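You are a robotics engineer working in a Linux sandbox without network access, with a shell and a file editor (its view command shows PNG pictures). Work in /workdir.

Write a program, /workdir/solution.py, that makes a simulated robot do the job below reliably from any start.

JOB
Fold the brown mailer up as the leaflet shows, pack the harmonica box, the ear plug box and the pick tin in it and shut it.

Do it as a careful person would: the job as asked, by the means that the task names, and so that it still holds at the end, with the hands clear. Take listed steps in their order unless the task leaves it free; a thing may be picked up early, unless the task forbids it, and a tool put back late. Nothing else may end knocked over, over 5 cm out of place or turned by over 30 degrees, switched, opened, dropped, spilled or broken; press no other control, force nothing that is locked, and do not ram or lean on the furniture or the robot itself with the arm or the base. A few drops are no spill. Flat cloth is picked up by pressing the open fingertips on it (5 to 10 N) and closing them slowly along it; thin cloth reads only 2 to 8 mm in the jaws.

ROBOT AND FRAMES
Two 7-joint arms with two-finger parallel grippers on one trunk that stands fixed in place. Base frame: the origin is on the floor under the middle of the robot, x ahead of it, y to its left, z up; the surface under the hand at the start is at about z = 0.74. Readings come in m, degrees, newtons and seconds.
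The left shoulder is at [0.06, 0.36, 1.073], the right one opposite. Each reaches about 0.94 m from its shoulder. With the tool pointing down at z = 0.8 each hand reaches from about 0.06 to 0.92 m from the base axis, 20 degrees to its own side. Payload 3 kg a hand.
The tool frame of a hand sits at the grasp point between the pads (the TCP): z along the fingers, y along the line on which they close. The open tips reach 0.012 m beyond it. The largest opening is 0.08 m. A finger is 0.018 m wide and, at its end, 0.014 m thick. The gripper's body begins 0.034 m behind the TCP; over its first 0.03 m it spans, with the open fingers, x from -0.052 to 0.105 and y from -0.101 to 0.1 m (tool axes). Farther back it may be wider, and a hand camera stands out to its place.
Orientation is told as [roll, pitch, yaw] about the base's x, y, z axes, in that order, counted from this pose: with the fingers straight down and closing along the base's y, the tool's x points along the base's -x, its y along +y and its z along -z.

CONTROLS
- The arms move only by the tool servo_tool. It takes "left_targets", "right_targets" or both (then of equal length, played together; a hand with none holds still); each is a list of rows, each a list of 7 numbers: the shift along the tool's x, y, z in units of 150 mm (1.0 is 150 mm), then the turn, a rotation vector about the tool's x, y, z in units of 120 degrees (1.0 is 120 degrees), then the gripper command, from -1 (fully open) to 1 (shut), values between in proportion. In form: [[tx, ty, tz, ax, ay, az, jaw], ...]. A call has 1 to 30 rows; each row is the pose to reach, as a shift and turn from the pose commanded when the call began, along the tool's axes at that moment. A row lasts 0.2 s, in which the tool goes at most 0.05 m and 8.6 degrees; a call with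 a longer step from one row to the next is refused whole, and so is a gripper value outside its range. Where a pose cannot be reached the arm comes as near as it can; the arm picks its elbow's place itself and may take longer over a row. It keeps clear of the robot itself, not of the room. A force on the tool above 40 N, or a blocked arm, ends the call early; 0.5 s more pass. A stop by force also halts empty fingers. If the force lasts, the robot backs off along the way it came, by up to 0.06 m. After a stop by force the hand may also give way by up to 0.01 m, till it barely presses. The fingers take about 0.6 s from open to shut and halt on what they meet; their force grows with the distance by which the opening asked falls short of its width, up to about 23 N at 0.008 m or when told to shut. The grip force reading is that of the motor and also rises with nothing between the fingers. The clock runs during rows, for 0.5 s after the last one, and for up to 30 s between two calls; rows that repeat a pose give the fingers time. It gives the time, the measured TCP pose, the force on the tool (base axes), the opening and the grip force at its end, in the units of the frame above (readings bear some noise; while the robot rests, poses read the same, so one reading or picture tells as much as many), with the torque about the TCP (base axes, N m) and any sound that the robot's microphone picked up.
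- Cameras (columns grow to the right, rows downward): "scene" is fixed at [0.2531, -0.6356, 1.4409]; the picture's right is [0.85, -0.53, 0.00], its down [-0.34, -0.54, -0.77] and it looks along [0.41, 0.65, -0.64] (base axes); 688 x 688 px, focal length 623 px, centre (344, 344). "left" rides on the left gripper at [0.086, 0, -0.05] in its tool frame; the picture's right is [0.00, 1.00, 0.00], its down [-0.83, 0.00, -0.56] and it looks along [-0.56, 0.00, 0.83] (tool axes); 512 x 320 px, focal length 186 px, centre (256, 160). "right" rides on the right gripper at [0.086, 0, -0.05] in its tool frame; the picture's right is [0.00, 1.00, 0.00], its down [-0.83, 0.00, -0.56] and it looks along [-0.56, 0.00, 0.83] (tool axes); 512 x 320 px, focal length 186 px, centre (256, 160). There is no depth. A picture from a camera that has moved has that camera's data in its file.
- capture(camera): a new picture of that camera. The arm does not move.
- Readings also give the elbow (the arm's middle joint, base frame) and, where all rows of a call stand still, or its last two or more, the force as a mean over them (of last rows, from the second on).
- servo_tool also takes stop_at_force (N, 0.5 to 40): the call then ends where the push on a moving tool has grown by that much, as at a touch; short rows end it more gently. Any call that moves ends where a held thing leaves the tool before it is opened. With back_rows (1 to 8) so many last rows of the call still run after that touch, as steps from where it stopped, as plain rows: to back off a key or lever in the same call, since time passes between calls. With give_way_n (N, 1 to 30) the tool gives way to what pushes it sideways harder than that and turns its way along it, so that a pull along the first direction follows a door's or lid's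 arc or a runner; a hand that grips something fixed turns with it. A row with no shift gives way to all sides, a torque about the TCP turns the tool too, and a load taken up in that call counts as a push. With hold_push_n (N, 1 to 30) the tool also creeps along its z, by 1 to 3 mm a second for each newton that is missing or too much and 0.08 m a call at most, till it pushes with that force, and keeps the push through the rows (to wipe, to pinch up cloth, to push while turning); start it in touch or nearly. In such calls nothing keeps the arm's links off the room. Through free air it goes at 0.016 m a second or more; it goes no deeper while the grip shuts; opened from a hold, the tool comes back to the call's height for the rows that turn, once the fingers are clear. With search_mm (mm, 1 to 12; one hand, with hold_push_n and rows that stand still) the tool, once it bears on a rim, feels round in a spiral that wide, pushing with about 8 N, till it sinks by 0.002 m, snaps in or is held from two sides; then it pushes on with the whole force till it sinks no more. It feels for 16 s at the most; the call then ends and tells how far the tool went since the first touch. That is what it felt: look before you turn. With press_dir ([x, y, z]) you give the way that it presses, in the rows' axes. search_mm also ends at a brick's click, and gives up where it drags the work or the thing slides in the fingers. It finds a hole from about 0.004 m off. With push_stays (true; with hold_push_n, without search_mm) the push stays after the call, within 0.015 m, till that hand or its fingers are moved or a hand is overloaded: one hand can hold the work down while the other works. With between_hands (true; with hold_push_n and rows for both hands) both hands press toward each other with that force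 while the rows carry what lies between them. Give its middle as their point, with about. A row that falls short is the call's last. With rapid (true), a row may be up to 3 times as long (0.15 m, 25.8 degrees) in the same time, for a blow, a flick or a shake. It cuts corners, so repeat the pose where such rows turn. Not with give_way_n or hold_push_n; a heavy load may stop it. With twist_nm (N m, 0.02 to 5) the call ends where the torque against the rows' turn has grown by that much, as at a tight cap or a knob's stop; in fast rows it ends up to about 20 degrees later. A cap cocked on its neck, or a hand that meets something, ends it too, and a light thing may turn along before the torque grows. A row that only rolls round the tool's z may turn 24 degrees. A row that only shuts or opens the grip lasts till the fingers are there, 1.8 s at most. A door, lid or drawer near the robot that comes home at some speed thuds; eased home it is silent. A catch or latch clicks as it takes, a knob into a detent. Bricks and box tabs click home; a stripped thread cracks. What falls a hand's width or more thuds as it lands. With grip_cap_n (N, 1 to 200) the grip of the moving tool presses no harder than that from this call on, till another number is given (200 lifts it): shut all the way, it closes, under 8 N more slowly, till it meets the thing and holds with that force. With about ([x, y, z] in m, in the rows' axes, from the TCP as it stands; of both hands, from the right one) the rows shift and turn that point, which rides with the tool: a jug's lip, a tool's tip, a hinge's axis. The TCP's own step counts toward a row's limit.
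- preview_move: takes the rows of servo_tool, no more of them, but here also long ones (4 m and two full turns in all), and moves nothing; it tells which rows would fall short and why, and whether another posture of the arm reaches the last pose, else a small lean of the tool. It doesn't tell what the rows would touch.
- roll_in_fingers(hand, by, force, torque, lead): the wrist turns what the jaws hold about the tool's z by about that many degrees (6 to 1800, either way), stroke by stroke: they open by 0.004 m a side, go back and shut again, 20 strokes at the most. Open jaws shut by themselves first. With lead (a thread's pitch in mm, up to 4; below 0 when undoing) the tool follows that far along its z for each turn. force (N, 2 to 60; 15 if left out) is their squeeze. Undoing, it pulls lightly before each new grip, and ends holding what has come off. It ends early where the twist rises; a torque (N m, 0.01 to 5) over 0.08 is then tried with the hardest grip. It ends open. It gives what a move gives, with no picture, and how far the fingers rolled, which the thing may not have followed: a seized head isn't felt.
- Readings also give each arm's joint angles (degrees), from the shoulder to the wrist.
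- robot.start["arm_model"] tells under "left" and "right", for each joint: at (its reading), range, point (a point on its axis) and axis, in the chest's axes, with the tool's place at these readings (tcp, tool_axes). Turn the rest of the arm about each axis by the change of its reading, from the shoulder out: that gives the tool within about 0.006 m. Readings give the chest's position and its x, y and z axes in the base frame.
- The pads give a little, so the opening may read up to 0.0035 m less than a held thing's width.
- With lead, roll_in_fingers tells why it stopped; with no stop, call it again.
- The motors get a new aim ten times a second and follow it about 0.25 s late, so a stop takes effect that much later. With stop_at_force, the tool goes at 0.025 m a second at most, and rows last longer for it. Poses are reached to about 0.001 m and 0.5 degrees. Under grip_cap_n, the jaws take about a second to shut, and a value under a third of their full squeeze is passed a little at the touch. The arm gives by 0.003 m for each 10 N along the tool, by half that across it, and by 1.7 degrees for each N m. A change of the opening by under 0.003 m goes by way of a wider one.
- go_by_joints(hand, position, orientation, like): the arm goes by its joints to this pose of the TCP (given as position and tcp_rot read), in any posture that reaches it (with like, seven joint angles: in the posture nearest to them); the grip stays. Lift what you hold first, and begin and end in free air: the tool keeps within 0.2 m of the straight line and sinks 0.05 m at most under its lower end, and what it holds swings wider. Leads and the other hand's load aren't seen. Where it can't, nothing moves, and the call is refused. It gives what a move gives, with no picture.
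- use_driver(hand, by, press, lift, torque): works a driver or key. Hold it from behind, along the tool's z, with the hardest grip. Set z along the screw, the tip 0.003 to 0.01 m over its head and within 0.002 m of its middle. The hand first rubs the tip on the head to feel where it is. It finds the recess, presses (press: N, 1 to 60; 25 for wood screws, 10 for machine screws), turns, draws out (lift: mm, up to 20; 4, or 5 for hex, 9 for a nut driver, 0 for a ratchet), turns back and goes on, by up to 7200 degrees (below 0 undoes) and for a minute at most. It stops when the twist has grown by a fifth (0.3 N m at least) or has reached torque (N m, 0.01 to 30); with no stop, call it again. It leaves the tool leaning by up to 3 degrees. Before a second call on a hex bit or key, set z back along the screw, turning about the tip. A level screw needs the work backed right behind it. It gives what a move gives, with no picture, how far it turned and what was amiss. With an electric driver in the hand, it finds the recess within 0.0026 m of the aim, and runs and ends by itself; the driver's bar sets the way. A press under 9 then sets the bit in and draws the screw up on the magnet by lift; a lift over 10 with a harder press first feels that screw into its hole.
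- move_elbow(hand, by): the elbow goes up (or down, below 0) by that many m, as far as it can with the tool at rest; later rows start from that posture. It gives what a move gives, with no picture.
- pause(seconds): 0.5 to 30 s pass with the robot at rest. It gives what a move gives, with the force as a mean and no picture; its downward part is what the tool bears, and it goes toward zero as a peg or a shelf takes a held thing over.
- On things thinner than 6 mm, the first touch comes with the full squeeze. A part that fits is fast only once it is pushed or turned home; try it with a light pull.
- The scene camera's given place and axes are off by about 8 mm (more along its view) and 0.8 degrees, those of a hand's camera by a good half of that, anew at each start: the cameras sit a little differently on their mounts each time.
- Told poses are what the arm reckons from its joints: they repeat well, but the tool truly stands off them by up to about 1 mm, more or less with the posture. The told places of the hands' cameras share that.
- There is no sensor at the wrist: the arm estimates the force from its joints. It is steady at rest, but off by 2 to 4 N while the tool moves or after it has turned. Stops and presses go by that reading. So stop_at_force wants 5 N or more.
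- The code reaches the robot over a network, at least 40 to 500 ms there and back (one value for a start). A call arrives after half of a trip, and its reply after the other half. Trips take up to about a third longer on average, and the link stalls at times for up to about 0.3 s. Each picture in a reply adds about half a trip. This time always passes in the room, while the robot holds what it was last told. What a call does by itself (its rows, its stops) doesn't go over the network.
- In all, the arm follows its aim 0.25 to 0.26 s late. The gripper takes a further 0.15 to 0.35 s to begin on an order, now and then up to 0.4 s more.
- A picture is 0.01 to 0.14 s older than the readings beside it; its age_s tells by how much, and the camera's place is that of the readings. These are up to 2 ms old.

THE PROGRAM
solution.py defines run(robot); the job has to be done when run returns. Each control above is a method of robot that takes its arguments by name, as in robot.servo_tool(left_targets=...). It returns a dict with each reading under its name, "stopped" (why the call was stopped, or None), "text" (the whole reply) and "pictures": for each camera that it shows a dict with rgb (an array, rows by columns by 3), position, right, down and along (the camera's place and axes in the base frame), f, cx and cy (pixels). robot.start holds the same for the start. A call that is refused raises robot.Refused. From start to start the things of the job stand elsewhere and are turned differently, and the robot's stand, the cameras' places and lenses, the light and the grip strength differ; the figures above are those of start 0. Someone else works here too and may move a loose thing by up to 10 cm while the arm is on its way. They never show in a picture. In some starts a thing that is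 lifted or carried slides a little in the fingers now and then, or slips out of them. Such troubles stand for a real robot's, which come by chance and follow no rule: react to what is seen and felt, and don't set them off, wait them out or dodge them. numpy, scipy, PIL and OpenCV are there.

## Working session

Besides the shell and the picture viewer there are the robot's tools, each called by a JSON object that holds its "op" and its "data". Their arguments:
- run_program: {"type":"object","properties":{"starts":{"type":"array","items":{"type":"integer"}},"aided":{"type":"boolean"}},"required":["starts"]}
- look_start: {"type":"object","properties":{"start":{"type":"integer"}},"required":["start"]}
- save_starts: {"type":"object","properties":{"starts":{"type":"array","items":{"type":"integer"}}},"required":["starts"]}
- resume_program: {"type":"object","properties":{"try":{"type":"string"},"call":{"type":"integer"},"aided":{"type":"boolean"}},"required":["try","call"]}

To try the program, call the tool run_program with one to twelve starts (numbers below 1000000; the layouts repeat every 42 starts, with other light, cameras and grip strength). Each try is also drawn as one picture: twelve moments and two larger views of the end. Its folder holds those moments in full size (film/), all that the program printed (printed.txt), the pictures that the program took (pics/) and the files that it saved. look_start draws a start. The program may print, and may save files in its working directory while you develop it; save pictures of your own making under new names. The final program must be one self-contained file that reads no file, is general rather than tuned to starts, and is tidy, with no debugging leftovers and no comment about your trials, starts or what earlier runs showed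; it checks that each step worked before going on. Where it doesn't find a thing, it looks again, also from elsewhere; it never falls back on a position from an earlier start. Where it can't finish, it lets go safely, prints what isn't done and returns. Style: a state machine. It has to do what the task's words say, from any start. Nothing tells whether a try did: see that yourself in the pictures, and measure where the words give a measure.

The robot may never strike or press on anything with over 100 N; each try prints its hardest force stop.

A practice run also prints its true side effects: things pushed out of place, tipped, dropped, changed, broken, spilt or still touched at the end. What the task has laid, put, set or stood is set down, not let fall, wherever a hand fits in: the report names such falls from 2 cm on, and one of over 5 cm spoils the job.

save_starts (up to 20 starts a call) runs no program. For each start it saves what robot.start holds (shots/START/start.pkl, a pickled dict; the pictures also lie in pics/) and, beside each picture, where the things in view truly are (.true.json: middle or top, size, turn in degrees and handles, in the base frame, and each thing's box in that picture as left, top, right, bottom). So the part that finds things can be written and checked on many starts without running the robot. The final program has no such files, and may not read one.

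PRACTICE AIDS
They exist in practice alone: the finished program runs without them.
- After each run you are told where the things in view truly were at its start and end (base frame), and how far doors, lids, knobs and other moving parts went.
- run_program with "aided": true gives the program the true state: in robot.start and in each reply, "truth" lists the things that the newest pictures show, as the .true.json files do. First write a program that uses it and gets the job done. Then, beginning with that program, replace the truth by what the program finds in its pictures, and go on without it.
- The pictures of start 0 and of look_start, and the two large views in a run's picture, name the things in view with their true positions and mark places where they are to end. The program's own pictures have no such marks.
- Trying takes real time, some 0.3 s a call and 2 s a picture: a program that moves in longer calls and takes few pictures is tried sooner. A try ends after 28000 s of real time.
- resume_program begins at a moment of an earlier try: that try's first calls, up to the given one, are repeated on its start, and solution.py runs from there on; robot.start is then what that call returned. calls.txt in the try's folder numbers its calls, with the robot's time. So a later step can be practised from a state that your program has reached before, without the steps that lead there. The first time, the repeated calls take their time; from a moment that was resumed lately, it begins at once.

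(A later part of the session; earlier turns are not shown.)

```bash
cd /workdir && sed -n 520,1080p solution.py
```

```text
        try:
            reply = getattr(self.robot, control)(**arguments)
        except self.robot.Refused as refusal:
            raise Trouble(f'the robot refused a move: {refusal}') from refusal
        self.reading.update(reply)
        self.clicks += 'heard: click' in reply['text']
        return reply

    def wait(self, seconds):
        self.call('pause', seconds=seconds)

    def limit_grip(self, hand, force):
        self.call('servo_tool', **{hand + '_targets': self.targets(hand, [self.aim[hand]])},
                  grip_cap_n=force)

    def view(self, hand):
        picture = self.call('capture', camera=hand)['pictures'][hand]
        return View(hand, picture, {h: (*self.pose(h), self.width(h)) for h in HANDS})

    def set_posture(self, hand, way, joints):
        angles = Rotation.from_matrix(way.axes @ DOWN).as_euler('xyz', degrees=True)
        self.call('go_by_joints', hand=hand, position=[x / 1000 for x in way.place],
                  orientation=angles.tolist(), like=joints)
        self.adopt_measured_pose(hand)

    def adopt_measured_pose(self, hand):
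        self.aim[hand] = Way(*self.pose(hand), self.aim[hand].gap)
        self.aim_doubt[hand] = 2 * POSE_NOISE

    def advance_aim(self, hand, aim, free):
        """Rows are relative, so the aim drifts; in free air the measured pose corrects it."""
        lever = np.eye(6)
        lever[:3, 3:] = np.cross(np.eye(3), self.aim[hand].place - aim.place)
        doubt = lever @ self.aim_doubt[hand] @ lever.T + 0.003 * POSE_NOISE
        self.aim[hand], self.aim_doubt[hand] = aim, doubt
        error = np.r_[self.lag(hand), np.radians(turn_of(self.pose(hand)[1] @ aim.axes.T))]
        if free and np.linalg.norm(error[:3]) > 2.5:
            self.adopt_measured_pose(hand)
        elif free:
            gain = doubt @ np.linalg.inv(doubt + POSE_NOISE)
            fix = gain @ error
            self.aim[hand] = Way(aim.place + fix[:3], turn_by(np.degrees(fix[3:])) @ aim.axes,
                                 aim.gap)
            self.aim_doubt[hand] = doubt - gain @ doubt

    def cut_into_rows(self, paths):
        rows, here = {hand: [] for hand in paths}, dict(self.aim)
        for ways in zip(*paths.values()):
            goals, count = {}, 1
            for hand, way in zip(paths, ways):
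                goal = goals[hand] = Way(*(old if new is None else new
                                           for old, new in zip(here[hand][:3], way)))
                turns = axes_between(hand, here[hand].axes, goal.axes, 4)
                angle = 4 * max(np.linalg.norm(turn_of(a.T @ b)) for a, b in zip(turns, turns[1:]))
                length = np.linalg.norm(goal.place - here[hand].place)
                count = max(count, way.rows, int(max(length / way.step, angle / way.turn) + 0.999))
            for hand, goal in goals.items():
                poses = zip(np.linspace(here[hand].place, goal.place, count + 1),
                            axes_between(hand, here[hand].axes, goal.axes, count))
                rows[hand] += [Way(place, axes, goal.gap) for place, axes in poses][1:]
                here[hand] = rows[hand][-1]
        return rows

    def targets(self, hand, rows):
        place, axes = self.aim[hand][:2]
        return [np.r_[(row.place - place) @ axes / 150, turn_of(axes.T @ row.axes) / 120,
                      1 - row.gap / 40].tolist() for row in rows]

    def rows_after_stop(self, rows, why):
        """What is left of a stopped move, led in by a slow return to where it broke off."""
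        row = re.search(r'row (\d+)', why)
        done = max(0, int(row[1]) - 2) if row else 0
        rest = {hand: rows[hand][done:] if hand in rows else [self.aim[hand]] for hand in HANDS}
        for hand in HANDS:
            self.adopt_measured_pose(hand)
        moved = [hand for hand in HANDS if hand in rows
                 or np.linalg.norm(rest[hand][0].place - self.aim[hand].place) > 1.5]
        lead = self.cut_into_rows({hand: [Way(*rest[hand][0][:3], 1.2, 1)] for hand in moved})
        count = max(map(len, rest.values()))
        return {hand: lead[hand] + (rest[hand] + rest[hand][-1:] * count)[1:count]
                for hand in moved}

    def accept_shortfall(self, hand, goal):
        self.adopt_measured_pose(hand)
        place, axes = self.pose(hand)
        if max(np.linalg.norm(goal.place - place) / 12,
               np.linalg.norm(turn_of(goal.axes @ axes.T)) / 4) > 1:
            raise Trouble('a pose is out of reach')

    def move(self, paths, free=False, insist=True):
        """Play the hands' waypoints together, and tell whether they got to the end.

        free: they end touching nothing.  insist: they are taken up again after a stop.
        """
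        rows, stops = self.cut_into_rows(paths), 0
        while any(rows.values()):
            reply = self.call('servo_tool', **{hand + '_targets': self.targets(hand, part[:30])
                                               for hand, part in rows.items()})
            if reply['stopped']:
                rows, stops = self.rows_after_stop(rows, reply['stopped']), stops + 1
                if not insist:
                    return False
                if stops > (2 if 'force' in reply['stopped'] else 5):
                    raise Trouble('a hand is blocked')
            else:
                for hand, part in rows.items():
                    if f'{hand} hand out of reach' in reply['text']:
                        self.accept_shortfall(hand, part[:30][-1])
                    else:
                        self.advance_aim(hand, part[:30][-1], free and len(part) <= 30)
                rows = {hand: part[30:] for hand, part in rows.items()}
        return True

    def go(self, hand, *ways, **manner):
        return self.move({hand: ways}, **manner)


def camera_at(eye, axes, **more):
    return Way(np.asarray(eye) - axes @ (86, 0, -50), axes, **more)


def from_side(side, lean, camera=-1):
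    """Tool axes that lean out to a side and close along X; the camera is inside (+1) or outside."""
    return rx(-side * lean) @ rz(90 * side * camera) @ DOWN


class Frame:
    """The mailer's frame; it makes waypoints out of places and axes given in it."""

    def __init__(self, x, y, yaw):
        self.pose = np.array([x, y, yaw])
        self.origin, self.turn = np.array([x, y, TABLE]), rz(yaw)

    def to_base(self, place):
        return self.origin + np.asarray(place) @ self.turn.T

    def way(self, place, axes, gap=None, point=TIP, **pace):
        """Bring that point of the tool to the place."""
        return Way(self.to_base(place - axes @ point), self.turn @ axes, gap, **pace)

    def touch(self, place, normal, axes, gap, **pace):
        """Bring the fingertips onto a face that runs through the place."""
        tips = corners((-8.7, -gap / 2 - 13.5, 0), (8.7, gap / 2 + 13.5, 0))
        return self.way(place - (tips @ axes.T @ normal).min() * np.asarray(normal), axes, gap,
                        **pace)


class FrontGrip:
    """A hand on the top edge of the front wall, y out from the middle and leaning to that side."""

    def __init__(self, hold, frame, angle):
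        self.hold, self.frame, self.angle = hold, frame, angle
        self.hand, self.y, self.lean, self.height = hold

    def way(self, angle=None, gap=None, out=0, lift=0, rock=0, upright=False, **pace):
        """The wall at that angle, the floor lifted or rocked up about its back crease."""
        angle = self.angle if angle is None else angle
        axes = ry((self.angle if upright else angle) - 90) @ from_side(np.sign(self.y), self.lean)
        x, z = (self.height + out) * unit(angle)
        place = (49, 0, 1.5) + ry(rock) @ (-98 - x, self.y, z + lift)
        return self.frame.way(place, ry(rock) @ axes, gap, **pace)

    def rolled(self, angle, pivot, **pace):
        """The floor rolled about a line on the table that runs along X at Y = pivot."""
        place, axes = self.way()[:2]
        hinge, roll = self.frame.to_base((0, pivot, 0)), turn_by(angle * self.frame.turn[:, 0])
        return Way(hinge + roll @ (place - hinge), roll @ axes, **pace)


# ---------------------------------------------------------------- keeping track

GOOD_FIT, FAIR_FIT, POOR_FIT = 0.44, 0.38, 0.3
RIGHT_REST = Way(np.array([450.0, -150.0, 1030.0]), rz(90) @ DOWN, 80)
ELBOW_IN = [-48, -45, 70, 139, 45, 68, -96]     # lets the right hand lean far out for folding
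ELBOW_UP = [29, -15, 0, 142, 0, 53, -62]
LEFT_ELBOW_UP = [-10, -5, 10, 142, 3, 45, -60]
LEFT_ELBOW_OUT = [-55, 5, 40, 141, -8, 43, -10]     # keeps the left arm clear of the right one


class Eyes:
    """What is known of the mailer's place and folds, of the table and of the three things."""

    def __init__(self, arms):
        self.arms = arms
        self.state = {**dict.fromkeys(POSE + NAMES[1:] + MOUNTS, 0.0), 'mount doubt': MOUNT_DOUBT}
        self.views, self.things = [], {}
        self.table_corner = self.leaflet = None

    @property
    def frame(self):
        return Frame(*(self.state[key] for key in POSE[:3]))

    def look(self, **ways):
        """Move these hands and take a picture with each."""
        self.arms.move({hand: [way] for hand, way in ways.items()}, free=True)
        return [self.arms.view(hand) for hand in ways]

    def fit_blank(self, views, poses):
        """The best fit of the flat blank near one of the poses, with its lid at either end."""
        guesses = [{**self.state, **pose, 'yaw': wrap(pose['yaw'] + turn, 60)}
                   for pose in poses for turn in (0, 180)]
        doubt = {'x': 6, 'y': 6, 'yaw': 2.5}
        return best_of([fit_mailer(views, guess, doubt) for guess in guesses])

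    def survey(self):
        """Find the flat blank from high above, then calibrate both cameras on it."""
        views = [self.arms.view(hand) for hand in HANDS]
        slopes = yellow_slopes(views, self.state)
        fit = self.fit_blank(views, blank_candidates(slopes) + [self.state])
        if fit.quality < POOR_FIT:
            return False
        pose = {key: fit.state[key] for key in POSE}
        middle = np.array([pose['x'], pose['y'], TABLE])
        views += self.look(left=camera_at(middle + (-20, 110, 190), ry(26) @ DOWN),
                           right=camera_at(middle + (-50, -220, 150), rz(90) @ DOWN))
        views += self.look(left=camera_at(middle + (90, 110, 200), ry(-10) @ rz(-179) @ DOWN))
        fit = self.fit_blank(views, [pose])
        if fit.quality < FAIR_FIT:
            return False
        self.state = fit.state
        for view in views[-2:]:
            self.state[view.hand + ' white'] = view.white_balance(self.state)
        self.table_corner = table_corner(slopes, self.state)
        self.leaflet = leaflet_corner(views[:2], self.state, self.table_corner)
        self.note_things(views[:2])
        return True

    def note_things(self, views):
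        for view in views:
            for name in THINGS:
                pose = find_thing(view, self.state, name)
                if pose is not None:
                    self.things[name] = pose

    def search(self, expected, spreads):
        """The best fit around the last pose, from starts that lie farther and farther off."""
        doubt = {name: 3 for name in ('front', 'back', 'lid', 'flap') if self.state[name]}
        doubt.update(dict.fromkeys(expected, 6), x=4, y=4, yaw=1.5)
        guess, chance = {**self.state, **expected}, np.random.default_rng(0)
        fits = [fit_mailer(self.views, guess, {**doubt, 'x': 1, 'y': 1, 'yaw': 0.8})]
        for spread in spreads:
            start = self.frame.pose + chance.uniform(-1, 1, 3) * (spread, spread, spread / 6)
            fits.append(fit_mailer(self.views, {**guess, **dict(zip(POSE, start))}, doubt))
            if best_of(fits).quality > GOOD_FIT:
                break
        return best_of(fits, head_start=15)

    def glance(self, expected, wanted=FAIR_FIT):
        """Whether the mailer is seen near its last place, with these folds about as expected."""
        self.views = [self.arms.view(hand) for hand in HANDS]
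        fit = self.search(expected, np.linspace(0, 24, 7))
        if fit.quality > wanted:
            self.state = fit.state
        return fit.quality > wanted

    def locate(self, expected=(), spare=()):
        """Find the mailer.  If a glance does not show it, the spare hands rise to see more."""
        if self.glance(dict(expected)):
            return
        for hand in spare:
            back = self.arms.aim[hand]
            self.views += self.look(**{hand: Way(back.place + (0, 0, 70))})
            self.arms.go(hand, back._replace(step=20), free=True)
        fit = self.search(dict(expected), np.linspace(0, 1, 120) ** 0.5 * 110)
        if fit.quality < POOR_FIT:
            raise Trouble('the mailer is not to be seen')
        self.state = fit.state

    def angle_of(self, panel, least):
        """The angle of a fold in the last pictures; it may have sprung back as far as least."""
        fits = [fit_mailer(self.views, {**self.state, panel: start}, {panel: 7})
                for start in span(self.state[panel], least, 20)]
        self.state[panel] = best_of(fits, head_start=4).state[panel]
        return self.state[panel]

    def measure(self, panel, expected, least, spare=()):
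        self.locate({panel: expected}, spare)
        return self.angle_of(panel, least)

    def find(self, name):
        """Look for a thing on the table: first where it was last seen, then all over."""
        eyes = [(*(self.table_corner + offset), TABLE + 330)
                for offset in ((150, -620), (120, -400), (120, -780), (260, -480))]
        if name in self.things:
            x, y, _ = self.things.pop(name)
            out = (min(x, self.leaflet[0] - 70), y - 90) - RIGHT_SHOULDER
            out *= min(1, 690 / np.linalg.norm(out))
            eyes.insert(0, (*(RIGHT_SHOULDER + out), TABLE + 230))
        for eye in eyes:
            self.note_things(self.look(right=camera_at(eye, rz(90) @ DOWN, gap=80)))
            if name in self.things:
                break
        return self.things.get(name)


# ---------------------------------------------------------------- finding room

# Where the right hand stands out farthest from the mailer: place, axes and gap.
FARTHEST_RIGHT = [((-8, -275, 29), rx(28) @ DOWN, 0), ((86, -158, 127), from_side(RIGHT, 80), 0),
                  ((47, -150, 52), from_side(RIGHT, 75, 1), 80)]


def shortfall(value, wanted):
    return np.maximum(wanted - value, 0)


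def leaflet_points(corner):
    """The sloping face and the left end of the leaflet's stand."""
    heights = range(0, 270, 15)
    face = [(LEAFLET_SLOPE * z, -y, z) for z in heights for y in range(0, 420, 15)]
    end = [(x, 0, z) for z in heights for x in range(0, 200, 15) if x > LEAFLET_SLOPE * z]
    return np.array(face + end) + (*corner, TABLE)


def thing_points(things):
    """Points all over the tops of the things."""
    grid = np.array([(x, y, 1) for x in np.linspace(-0.5, 0.5, 7) for y in (-0.5, 0, 0.5)])
    return np.vstack([np.zeros((0, 3))] + [Frame(*pose).to_base(grid * THINGS[name].size)
                                           for name, pose in things.items()])


def hand_clearance(way, points):
    inside = (points - way.place) @ way.axes
    low, high = hand_boxes(way.gap).transpose(1, 0, 2)[:, :, None]
    return np.maximum(low - inside, inside - high).max(2).min()


class Room:
    """Where the open blank can lie and be slid without pushing anything."""

    def __init__(self, eyes):
        self.corner = eyes.table_corner
        self.obstacles = np.vstack([leaflet_points(eyes.leaflet), thing_points(eyes.things)])
        self.points = self.obstacles[self.obstacles[:, 2] < TABLE + 25, :2] @ (1, 1j)
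        air = (BLANK.map[::BLANK.SCALE, ::BLANK.SCALE] == 255).astype(np.uint8)
        self.distance = (cv2.distanceTransform(air, cv2.DIST_L2, 5)
                         - cv2.distanceTransform(1 - air, cv2.DIST_L2, 5))

    def clearance(self, poses):
        seen = (self.points - (poses[..., :2] @ (1, 1j))[..., None]) \
            * np.exp(-1j * np.radians(poses[..., 2:]))
        i, j = (np.clip(v + BLANK.BORDER, 0, len(self.distance) - 1).astype(int)
                for v in (seen.real, seen.imag))
        return self.distance[i, j].min(-1)

    def work_place(self, lid_flat):
        """The pose for folding: on the table, in reach of both hands, and with room for them.

        Behind a lid that lies flat, the left hand needs room to the wall of the room.
        """
        farthest = min(self.corner[0] + 188, 620) if lid_flat else 620
        nearest = min(max(475, self.corner[0] + 100), farthest)
        poses = np.array([(x, y, 0) for x in span(nearest, farthest, 8)
                          for y in self.corner[1] - np.arange(110, 210, 8)])
        reach = np.linalg.norm(poses[:, :2] - (50, 28) - RIGHT_SHOULDER, axis=1)
        for_blank = self.clearance(poses)
        for_hand = np.array([[hand_clearance(Frame(*pose).way(*reaching), self.obstacles)
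                              for reaching in FARTHEST_RIGHT] for pose in poses])
        cost = (np.linalg.norm(poses[:, :2] - (492, self.corner[1] - 170), axis=1)
                + 2 * shortfall(for_blank, 40) + 5 * shortfall(for_blank, 8)
                + (2 * shortfall(for_hand, 25) + 10 * shortfall(for_hand, 12)).sum(1)
                + 20 * shortfall(RIGHT_REACH, reach))
        return poses[np.argmin(cost)]

    def path(self, start, goal, grip_y):
        """Poses from start to goal, by way of the detour that keeps best clear."""
        detours = np.random.default_rng(0).normal(size=(300, 1, 3)) * (50, 60, 15)
        detours[0] = 0
        share = np.linspace(0, 1, 25)[:, None]
        poses = start + (goal - start) * share + detours * np.sin(np.pi * share)
        heading = np.exp(1j * np.radians(poses[..., 2]))
        hand = poses[..., :2] @ (1, 1j) + (-70 + 1j * grip_y) * heading
        faults = (shortfall(self.clearance(poses), 15)
                  + 3 * shortfall(RIGHT_REACH, abs(hand - RIGHT_SHOULDER @ (1, 1j)))
                  + 3 * shortfall(poses[..., 0] - self.corner[0], 80)
                  + 3 * shortfall(self.corner[1] - poses[..., 1], 110))
        length = np.linalg.norm(np.diff(poses, axis=1) * (1, 1, 3), axis=2).sum(1)
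        return poses[np.argmin(3 * faults.sum(1) + length)]


def grasps_of(name, pose):
    """Ways to take a thing from above, the best first, and whether they take it squarely across.

    For a thing that lies far off, the hand leans toward its shoulder.
    """
    length, width, height = THINGS[name].size
    out = pose[:2] - RIGHT_SHOULDER
    reach = np.linalg.norm(out)
    hinge = np.r_[out[1], -out[0], 0] / reach
    lean = turn_by(hinge * np.clip((reach + 15 - RIGHT_REACH) / 4, 0, 22))
    frame, grasps = Frame(*pose[:2], 0), []
    for skew, gap in ((0, width + 24), (0, width + 12), (90, length + 12), (22, 80), (-22, 80)):
        for yaw in wrap(pose[2] + skew, 45, 180) + np.array([0, 180]):
            if gap <= 80 and yaw < 200:
                axes = lean @ rz(yaw) @ DOWN
                ways = (frame.way((0, 0, height - 10), axes, gap),
                        frame.touch((0, 0, 3), UP, axes, gap))
                grasps.append((max(ways, key=lambda way: way.place[2]), skew == 0))
    return grasps


def choose_grasp(name, pose, obstacles):
    return max(grasps_of(name, pose), key=lambda grasp: min(hand_clearance(grasp[0], obstacles), 5))


def open_spot(name, pose, grasp, corner, obstacles):
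    """Where to set down a thing that is held askew, so that it can then be taken squarely."""
    skew = lean_and_yaw('right', grasp.axes)[2] - pose[2]
    low = obstacles[obstacles[:, 2] < TABLE + 80, :2]

    def merit(spot):
        x, y, yaw = spot
        hands = [Way(np.r_[x, y, grasp.place[2]], rz(yaw) @ DOWN, 80),
                 grasps_of(name, (x, y, yaw - skew))[0][0]]
        room = min(30, np.linalg.norm(low - (x, y), axis=1).min() - THINGS[name].size[0] / 2,
                   *(hand_clearance(hand, obstacles) for hand in hands))
        return (room - np.linalg.norm(pose[:2] - (x, y)) / 50
                - shortfall(RIGHT_REACH - 40, np.linalg.norm(RIGHT_SHOULDER - (x, y))))

    x, y, yaw = max([(*(corner + (x, -y)), yaw) for x in range(80, 260, 35)
                     for y in range(340, 590, 30) for yaw in (0, 45, 90, 135)], key=merit)
    return Way(np.r_[x, y, grasp.place[2]], rz(yaw) @ DOWN)


# ---------------------------------------------------------------- the job

# Grips on the front wall: hand, Y, lean and height above the crease.  Each leaves the other hand
# the room that it needs.
SLIDING_HOLD, CROSSED_HOLD = ('right', -64, 22, 48), ('right', 64, 22, 48)
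EAR_HOLDS = {RIGHT: ('left', 64, 22, 48), LEFT: ('right', -57, 32, 54)}
WALL_HOLDS = {LEFT: EAR_HOLDS[LEFT], RIGHT: ('left', 50, 35, 55)}
WING_HOLDS = {RIGHT: WALL_HOLDS[RIGHT], LEFT: ('right', -28, 3, 52)}
# Places in the box: X, Y, yaw and the height of what the thing lies on.
BERTHS = {'ear plug box': (4, 21, 0, 3), 'pick tin': (4, -28, 0, 3),
          'harmonica box': (-6, 0, -90, 21)}
FRONT_EDGE = 73.1       # from the front crease
LID_CREASE = np.array([48, 74.6])       # X and height
TUCKING_LID = 42        # the lid's angle at which the flap still clears the front wall
EAR_FOLDED = 74         # a side wall jams on an ear that stands out farther
FULL_GRIP = 200


class Handwork:
    """Ways of holding the mailer that several steps share."""

    def __init__(self, robot):
        self.arms = Arms(robot)
        self.eyes = Eyes(self.arms)
        self.go = self.arms.go
        self.grip = None            # the hand on the front wall
        self.presser = None         # the hand that holds the blank down
        self.work_place = None      # the mailer's pose for folding

    def shifted(self, hand, shift, **pace):
        return Way(self.arms.aim[hand].place + self.eyes.frame.turn @ shift, **pace)

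    def park(self, side, axes=None):
        axes = from_side(side, 15) if axes is None else axes
        self.go(hand_on(side), self.eyes.frame.way((-30 + 40 * side, 240 * side, 190), axes, 80),
                free=True)

    def rest_right_arm(self, posture):
        self.go('right', Way(self.arms.aim['right'].place.clip((0, -999, TABLE + 100), None)),
                Way(RIGHT_REST.place))
        self.arms.set_posture('right', RIGHT_REST, posture)

    def press(self, hand, x, y, axes, gap, depth):
        """Hold the blank down; the arm's own give sets the force."""
        def tips(z, **pace):
            return self.eyes.frame.touch((x, y, 3 + z), UP, axes, gap, **pace)

        self.go(hand, tips(110), tips(8, step=25), free=True)
        down = tips(-depth, step=1.5)
        self.presser = hand
        self.go(hand, tips(1.5, step=3), down._replace(place=down.place - (depth / 4, 0, 0)))
        if self.arms.lag(hand)[2] < 1.5:
            raise Trouble('the hand does not bear on the blank')

    def stop_pressing(self, height=120):
        hand, self.presser = self.presser, None
        if hand:
            self.go(hand, self.shifted(hand, (0, 0, 10), step=5),
                    self.shifted(hand, (0, 0, height), step=30), free=True)

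    def has_card(self, hand):
        return 1.2 < self.arms.width(hand) < 7

    def holds_front(self, hold):
        """Whether that grip is on, and the wall has not slid in it."""
        if not self.grip or self.grip.hold != hold or not self.has_card(self.grip.hand):
            return False
        spot = (-49, self.grip.y, 0)
        return np.linalg.norm(self.grip.frame.to_base(spot) - self.eyes.frame.to_base(spot)) < 7

    def hold_front(self, hold, upright=True):
        """Take the front wall; only then does the other hand let go of the mailer."""
        if self.holds_front(hold):
            return
        hand = hold[0]
        if self.grip and self.grip.hand == hand:
            self.release_front()
        elif upright:
            self.park(np.sign(hold[1]))
        for _ in range(3):
            angle = self.eyes.measure('front', self.eyes.state['front'], 40, [hand])
            grip = FrontGrip(hold, self.eyes.frame, 87 if upright else np.clip(angle, 62, 87))
            astride = grip.way(angle, 50, upright=True, step=15)
            above = Way(astride.place - 60 * astride.axes[:, 2], astride.axes, 50)
            self.go(hand, above, astride, free=True)
            self.go(hand, grip.way(angle, 22, upright=True, rows=2),
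                    grip.way(gap=12, step=6, rows=3), grip.way(gap=0, rows=2))
            if self.has_card(hand):
                self.release_front()
                self.stop_pressing()
                self.grip, self.eyes.state['front'] = grip, grip.angle
                return
            self.go(hand, Way(gap=50, rows=3), above._replace(step=15), free=True)
        raise Trouble('the front wall cannot be taken hold of')

    def release_front(self):
        grip, self.grip = self.grip, None
        if grip:
            self.go(grip.hand, Way(gap=50, rows=3), grip.way(out=60, step=15), free=True)

    def bear_down(self, angle=87):
        """Set the held front wall at that angle, and press the floor on the table with it."""
        grip = self.grip
        self.go(grip.hand, *[grip.way(a, lift=-5, step=6) for a in span(grip.angle, angle, 6)])
        grip.angle = self.eyes.state['front'] = angle

    def has_strayed(self):
        return (abs(self.eyes.frame.pose - self.work_place) > (24, 24, 5)).any()

    def steady(self, hold):
        """Hold the mailer down by its front wall, back at its work place if it has strayed."""
        if self.grip:
            self.bear_down()
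        self.hold_front(hold)
        if self.has_strayed():
            self.park(-np.sign(self.grip.y))
            self.slide(np.linspace(self.grip.frame.pose, self.work_place, 8))
        self.bear_down()

    def slide(self, poses, spare=()):
        """Slide the held mailer through the poses.  Tells whether it arrived."""
        grip, ways = self.grip, []
        for pose in poses:
            grip.frame = Frame(*pose)
            ways.append(grip.way(lift=1, step=14, turn=4))
        self.go(grip.hand, *ways, grip.way())
        self.eyes.state.update(zip(POSE, poses[-1]))
        self.eyes.locate(spare=spare)
        return (abs(self.eyes.frame.pose - poses[-1]) < (12, 12, 4)).all()

    def withdraw(self, hand):
        place, axes, gap = self.arms.aim[hand][:3]
        back = place - 50 * axes[:, 2]
        self.go(hand, Way(gap=min(max(gap, self.arms.width(hand) + 10), 80), rows=3),
                Way(back, step=10), Way(np.r_[back[:2], max(back[2], TABLE + 260)], step=25))

    def let_go(self):
```

```bash
cd /workdir && sed -n 1080,1400p solution.py
```

```text
    def let_go(self):
        """Take both hands off the work; the one that holds it goes last."""
        holder = self.grip.hand if self.grip else self.presser
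        for hand in sorted(HANDS, key=lambda hand: hand == holder):
            with suppress(Trouble):
                if hand == holder:
                    self.release_front()
                self.withdraw(hand)


class Folding(Handwork):
    """The steps that make a box of the blank.  Each tells whether it worked."""

    def __init__(self, robot):
        super().__init__(robot)
        self.survey_eyes = cycle([(430, 220, 1130), (480, 120, 1160), (400, 300, 1160)])
        self.pry_heights = cycle([1.1, 0.5, 1.7, 0.0])

    def survey(self):
        self.stop_pressing()
        self.rest_right_arm(ELBOW_IN)
        lookout = camera_at(next(self.survey_eyes), ry(24) @ DOWN, gap=80)
        self.go('left', lookout)
        self.arms.set_posture('left', lookout, LEFT_ELBOW_UP)
        return self.eyes.survey()

    def pry_side(self):
        """The side of the blank from which the right hand comes at its front edge."""
        return RIGHT if self.eyes.state['yaw'] < 56 else LEFT

    def at_front_edge(self, out, z, y, lean=14, **pace):
        """The low corner of the shut fingers' outer face, that far out from the front crease."""
        axes = from_side(np.sign(y), lean)
        corner = (8.7, 12.8 * np.sign(axes[0, 1]), 12)
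        return self.eyes.frame.way((-49 - out, y, z), axes, 0, corner, **pace)

    def on_front_wall(self, angle, radius, dz, y, lean=14, **pace):
        out, z = radius * unit(angle) + 1.5 * unit(angle - 90)
        return self.at_front_edge(out, z + 1.5 + dz, y, lean, **pace)

    def make_room(self):
        """Push the blank on by its front edge if the leaflet is in the way of the prying hand."""
        frame, leaflet = self.eyes.frame, leaflet_points(self.eyes.leaflet)
        ways = [self.at_front_edge(FRONT_EDGE + 9, 0, y * self.pry_side()) for y in (17, 50, 80)]
        push = next((push for push in range(0, 120, 10) if all(
            hand_clearance(way, leaflet - push * frame.turn[:, 0]) > 12 for way in ways)), 120)
        if not push:
            return True

        def tips(x, z, **pace):
            return frame.way((x - 57.7 - FRONT_EDGE, 5, z), rz(180) @ DOWN, 80, **pace)

        self.go('left', Way(self.arms.aim['left'].place + (-60, 150, 80)))
        self.go('right', tips(60, 130), tips(-8, 40), tips(-8, 8, step=15), free=True)
        self.go('right', tips(-6, 1.5, step=1.5), tips(push + 15, 1.5, step=6),
                tips(push + 5, 10, step=6), tips(push + 5, 130), free=True)
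        self.eyes.state.update(zip('xy', frame.to_base((push + 15, 0, 0))))
        return 'survey'

    def pry_front(self):
        """Hold the floor down, press a fingertip against the front edge and lift it by friction."""
        side, frame = self.pry_side(), self.eyes.frame
        y, z, radius = 17 * side, next(self.pry_heights), FRONT_EDGE - 4.5
        if not self.presser:
            self.go('right', frame.way((-150, 150 * side, 130), from_side(side, 14), 0))
            self.press('left', 26, -48 * side, rz(-25 * side) @ ry(22) @ rz(-179) @ DOWN, 50, 8)
        self.go('right', self.at_front_edge(FRONT_EDGE + 9, 35, 60 * side), free=True)
        if not self.eyes.glance({}) or np.linalg.norm(self.eyes.frame.pose - frame.pose) > 12:
            return 'survey'
        self.go('right', self.at_front_edge(FRONT_EDGE + 9, 30, y),
                self.at_front_edge(FRONT_EDGE + 9, 6, y, step=15), free=True)
        self.go('right', self.at_front_edge(FRONT_EDGE + 7, 3.5, y, step=3),
                self.at_front_edge(FRONT_EDGE + 3, z, y, step=1),
                self.at_front_edge(radius, z, y, step=1))
        y += self.arms.lag('right') @ frame.turn[:, 1]
        self.go('right', *[self.on_front_wall(a, radius - a / 25, z, y) for a in span(0, 36, 2.5)])
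        self.go('right', self.on_front_wall(36, FRONT_EDGE + 8, z, y, step=5),
                self.at_front_edge(FRONT_EDGE + 9, 25, y, step=10),
                self.at_front_edge(FRONT_EDGE + 9, 20, 80 * side), free=True)
        return self.eyes.measure('front', 9, 0, ['right']) > 5

    def fold_front(self):
        """Push the front wall up and past upright, and wait there till the crease has set."""
        y, radius = 80 * self.pry_side(), FRONT_EDGE - 3
        rest = max(self.eyes.state['front'], 12)
        low = 3 + radius * (sind(rest) - sind(12))
        self.go('right', self.at_front_edge(FRONT_EDGE + 9, low + 17, y),
                self.at_front_edge(FRONT_EDGE + 7, low, y, step=6),
                self.at_front_edge(radius * cosd(rest) - 0.5, low, y, step=2),
                *[self.at_front_edge(radius * cosd(a), 3 + radius * (sind(a) - sind(12)), y)
                  for a in span(rest, max(rest, 45), 4)])
        self.go('right', self.on_front_wall(55, FRONT_EDGE, -14, y, 18, step=5),
                self.on_front_wall(70, FRONT_EDGE, -16, y, 22, step=6),
                *[self.on_front_wall(a, 56, 0, y, 22, step=7) for a in span(90, 120, 8)])
        self.arms.wait(4)
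        self.go('right', *[self.on_front_wall(a, 58, 0, y, 22, step=10) for a in span(120, 90, 12)],
                self.at_front_edge(70, 60, y, 22, step=10),
                self.at_front_edge(70, 100, y, 22, step=20), free=True)
        angle = self.eyes.measure('front', 67, 0, ['right'])
        return 'pry up the front wall' if angle < 5 else angle > 55

    def turn_to_robot(self):
        """A blank that lies crosswise is turned round far enough for the usual grip."""
        if self.pry_side() == RIGHT:
            return True
        room = Room(self.eyes)
        goal = room.work_place(lid_flat=False)
        self.hold_front(CROSSED_HOLD, upright=False)
        self.stand_by(goal + (20, 70, 0))
        self.slide(room.path(self.grip.frame.pose, goal + (15, -10, 45), self.grip.y))
        self.release_front()
        self.rest_right_arm(ELBOW_IN)
        self.go('right', self.at_front_edge(70, 110, -80, 22), free=True)
        return self.pry_side() == RIGHT

    def stand_by(self, place):
        way = Frame(*place).way((30, 230, 210), rz(-120) @ DOWN)
        self.go('left', way)
        self.arms.set_posture('left', way, LEFT_ELBOW_UP)

    def slide_blank(self):
        room = Room(self.eyes)
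        self.work_place = room.work_place(lid_flat=True)
        self.hold_front(SLIDING_HOLD, upright=False)
        self.stand_by(self.work_place)
        return self.slide(room.path(self.grip.frame.pose, self.work_place, self.grip.y), ['left'])

    def crease_back(self):
        """Hold the back wall down and rock the floor up, so that the lid then stands off."""
        self.hold_front(SLIDING_HOLD, upright=False)

        def rock(start, end, step):
            self.go('right', *[
                self.grip.way(self.grip.angle - 0.48 * a, rock=a, step=step if a > 3 else 3)
                for a in span(start, end, 6)])

        self.press('left', 98, 62, ry(20) @ rx(-18) @ rz(-160) @ DOWN, 0, 6)
        rock(0, 66, 8)
        self.arms.wait(5)
        rock(66, 38, 10)
        self.stop_pressing(90)
        self.go('left', self.shifted('left', (-40, 200, 60)), free=True)
        rock(38, 0, 10)
        return self.eyes.measure('back', 27, 0, ['left']) > 18

    def under_lid(self, angle, axes, y=55, off=22, radius=183, **pace):
        """The shut fingers across the outside of the lid, with the back wall at that angle."""
        x, z = radius * unit(angle) + off * unit(angle - 90)
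        return self.eyes.frame.way((49 + x, y, 1.5 + z), axes, 0, **pace)

    def raise_back(self):
        """Reach under the lid and swing it over with the back wall."""
        axes, angle = rz(8) @ from_side(LEFT, 55, 1), self.eyes.state['back']
        self.go('left', self.eyes.frame.way((150, 220, 150), axes, 0),
                self.under_lid(angle, axes, 130, 20, 195),
                self.under_lid(angle, axes, 85, 34, 195, step=15),
                self.under_lid(angle, axes, 55, 34, 195, step=10),
                self.under_lid(angle + 3, axes, radius=195, step=10),
                self.under_lid(max(angle + 3, 45), axes, radius=195, step=15), free=True)
        if not self.presser:
            self.release_front()
            self.press('right', -6, -222, from_side(RIGHT, 10), 58, 11)
            self.eyes.glance({'back': 40, 'tilt': 2}, POOR_FIT)
            self.eyes.state['tilt'] = 0.0
        self.go('left', *[
            self.under_lid(a, axes, radius=np.interp(a, (30, 90), (195, 183)), step=20)
            for a in span(48, 142, 8)])
        self.arms.wait(3)
        self.go('left', *[self.under_lid(a, axes, step=30) for a in span(142, 66, 10)],
                self.under_lid(66, axes, 200), free=True)
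        return self.eyes.measure('back', 73, 20, ['left']) > 55

    def set_back(self):
        """Press the back wall right down, so that it springs back only as far as upright."""
        frame, axes = self.eyes.frame, rz(-172) @ DOWN

        def push(angle, lean, step):
            x, z = 58 * unit(angle) + 1.5 * unit(angle - 90)
            return frame.way((49 + x, 20, 1.5 + z), ry(lean) @ axes, 0, (-8.7, 0, 12), step=step)

        self.go('left', frame.way((170, 240, 190), rz(-40) @ DOWN),
                frame.way((190, 200, 150), ry(10) @ axes), frame.way((180, 20, 62), ry(15) @ axes),
                free=True)
        self.go('left', push(90, 20, 20), push(110, 20, 10), push(135, 5, 8),
                *[push(a, 0, 3) for a in span(140, 158, 6)])
        self.arms.wait(7)
        self.go('left', push(135, 0, 8), push(110, 15, 12), push(90, 20, 12),
                frame.way((150, 20, 80), ry(15) @ axes, step=15),
                frame.way((160, 240, 190), rz(-120) @ DOWN))
        self.park(LEFT)
        self.eyes.state.update({'front': 63, 'left back ear': -19, 'right back ear': -19})
        return self.eyes.measure('back', 90, 60, ['left']) > 84

    def slide_on(self):
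        """With its lid up, the mailer can go back as far as the left hand needs it to."""
        room = Room(self.eyes)
        self.work_place = room.work_place(lid_flat=False)
        if self.has_strayed():
            self.stop_pressing()
            self.hold_front(SLIDING_HOLD)
            self.slide(room.path(self.grip.frame.pose, self.work_place, self.grip.y), ['left'])
            self.release_front()
            self.rest_right_arm(ELBOW_IN)
            self.park(RIGHT)
        return not self.has_strayed()

    def fold_front_ear(self, side):
        hand, axes = hand_on(side), from_side(side, 20)
        self.steady(EAR_HOLDS[side])
        self.eyes.locate(spare=[hand])

        def sweep(angle, radius=33, z=42, step=8):
            y, x = radius * unit(angle)
            return self.eyes.frame.way((x - 49, side * (84.8 + y), z), axes, 0, step=step)

        self.go(hand, sweep(-55, 45, 110, 40), sweep(-55, 45, step=20), free=True)
        self.go(hand, *[sweep(a) for a in span(-30, 120, 13)])
        self.arms.wait(6)
        self.go(hand, sweep(100), sweep(70), sweep(40), sweep(30, 40, 110, 20), free=True)
        self.eyes.state['back'] = 71
        return self.eyes.measure(hand + ' front ear', 87, 0, [hand]) > EAR_FOLDED

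    def fold_back_ear(self, side):
        hand, axes, frame = hand_on(side), from_side(side, 75, 1), self.eyes.frame

        def pad(x, y, gap, z=43, **pace):
            point = (0, np.sign(axes[0, 1]) * gap / 2, 12)
            return frame.way((x, side * y, z), axes, gap, point, **pace)

        def sweep(angle, step):
            y, x = np.interp(angle, (0, 90, 150), (37, 28, 27)) * unit(angle)
            x += np.interp(angle, (85, 120), (0, 13.5))
            return pad(49 - x, 84.8 + y, np.interp(angle, (0, 65), (64, 0)), step=step)

        self.go(hand, frame.way((-40, side * 220, 190), from_side(side, 15)),
                frame.way((-30, side * 220, 190), from_side(side, 15, 1)), pad(30, 190, 80, 103),
                pad(91, 150, 80, 52, step=25), pad(91, 112, 80, 52, step=10), free=True)
        self.go(hand, pad(60, 118, 70, 50, step=8), *[sweep(a, 8) for a in span(0, 155, 10.5)])
        self.arms.wait(5)
        self.go(hand, *[sweep(a, 10) for a in span(155, 95, 15)], pad(12, 125, 0, step=12),
                pad(-10, 200, 0, 103), free=True)
        self.eyes.state['back'] = 78
        if self.eyes.measure(hand + ' back ear', 84, -20, [hand]) < EAR_FOLDED:
            return False
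        if self.eyes.angle_of(hand + ' front ear', 55) < EAR_FOLDED:
            return f'fold the {hand} front ear'
        return True

    def straighten_back(self):
        """The side walls only roll home over the ears of an upright back wall."""
        axes = from_side(LEFT, 60, 1)
        self.go('left', self.under_lid(68, axes, 200, 35),
                self.under_lid(68, axes, off=35, step=25), free=True)
        self.go('left', *[self.under_lid(a, axes, step=12) for a in span(68, 93, 8)])
        self.go('left', self.under_lid(88, axes, step=3), self.under_lid(80, axes, step=15),
                self.under_lid(80, axes, 200))
        self.park(LEFT, DOWN)
        self.arms.set_posture('left', self.arms.aim['left'], LEFT_ELBOW_OUT)
        return self.eyes.measure('back', 90, 70, ['left']) > 85

    def beside_wall(self, side, y, z, gap=0, **pace):
        """The outer face of the inner finger, leaning in at a side wall."""
        point = (0, -side * (gap / 2 + 13.5 if gap else 12.8), 12)
        return self.eyes.frame.way((-8, side * y, z), rx(-side * 28) @ DOWN, gap, point, **pace)

    def astride_wall(self, side, z, gap, lean=0, **pace):
        """The fingers astride a side wall, with the outer pad against it."""
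        axes, point = rx(-side * lean) @ DOWN, (0, side * max(gap, 9) / 2, 12)
        return self.eyes.frame.way((-8, side * 89.7, z), axes, gap, point, **pace)

    def raise_side_wall(self, side):
        """Roll the floor to lift the strip's end, reach under it and stand it up."""
        hand, grip, pivot = hand_on(side), self.grip, -135 if side == LEFT else 90
        self.go(hand, self.beside_wall(side, 262, 150), self.beside_wall(side, 262, 35, step=25),
                free=True)
        self.go(grip.hand, grip.way(), grip.rolled(16 * side, pivot, turn=3))
        self.go(hand, self.beside_wall(side, 218, 34, step=10))
        self.go(grip.hand, grip.way(turn=3), grip.way(lift=-5, step=2))
        arc = ((28, 0), (36, 0), (45, 10), (55, 20), (65, 34), (75, 34), (86, 34))
        self.go(hand, *[self.beside_wall(side, *(151 * unit(a) + (79.2, -18)), gap, step=10)
                        for a, gap in arc])
        self.bear_down(90)
        self.eyes.state.update({'back': 85, hand + ' top': 9, hand + ' inner': 6,
                                hand + ' front ear': 89, hand + ' back ear': 89})
        return self.eyes.measure(hand + ' outer', 84, 0) > 60

    def roll_side_wall(self, side):
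        """Roll the strip over the ears, squeeze it double and press its tab into the slot."""
        hand, clicks = hand_on(side), self.arms.clicks
        self.steady(WALL_HOLDS[side])
        self.park(side, DOWN)
        if not self.raise_side_wall(side):
            return False
        roll = [(88.2, 74.6) + 33 * unit(90 + a) + 1.5 * unit(a) for a in span(0, 100, 14)]
        self.go(hand, self.beside_wall(side, 94, 108, 34, step=8),
                *[self.beside_wall(side, y, z, 34, step=4) for y, z in roll])
        astride = partial(self.astride_wall, side)
        down = ((55, 34, 22), (50, 32, 14), (44, 30, 6), (38, 28, 0), (38, 20, 0))
        self.go(hand, *[astride(*stage, step=3, turn=4, rows=3) for stage in down])
        squeeze = ((41, 15), (44, 12), (47, 9), (50, 6))
        self.go(hand, *[astride(*stage, rows=4) for stage in squeeze], Way(gap=0, rows=2))
        self.press_tab_home(side, clicks)
        self.go(hand, astride(33, 0, step=3), Way(gap=30, rows=3), astride(110, 30, step=20),
                free=True)
        self.arms.limit_grip(hand, FULL_GRIP)
        if self.arms.clicks == clicks:
            raise Trouble(f'the tab of the {hand} wall has not clicked home')
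        self.eyes.state.update({hand + ' outer': 90, hand + ' top': 88, hand + ' inner': 92,
                                hand + ' front ear': 89, hand + ' back ear': 89})
        return True

    def press_tab_home(self, side, clicks):
        """The palm presses on the doubled wall, pinched so lightly that its halves can slide."""
        hand, astride = hand_on(side), partial(self.astride_wall, side)
        for force in (10, 6, 14, 10):
            self.arms.limit_grip(hand, force)
            self.go(hand, Way(gap=0), astride(35, 0, step=3))
            for z in (28, 25, 22.5):
                self.go(hand, astride(z, 0, step=1.5))
                if self.arms.clicks > clicks:
                    return
```

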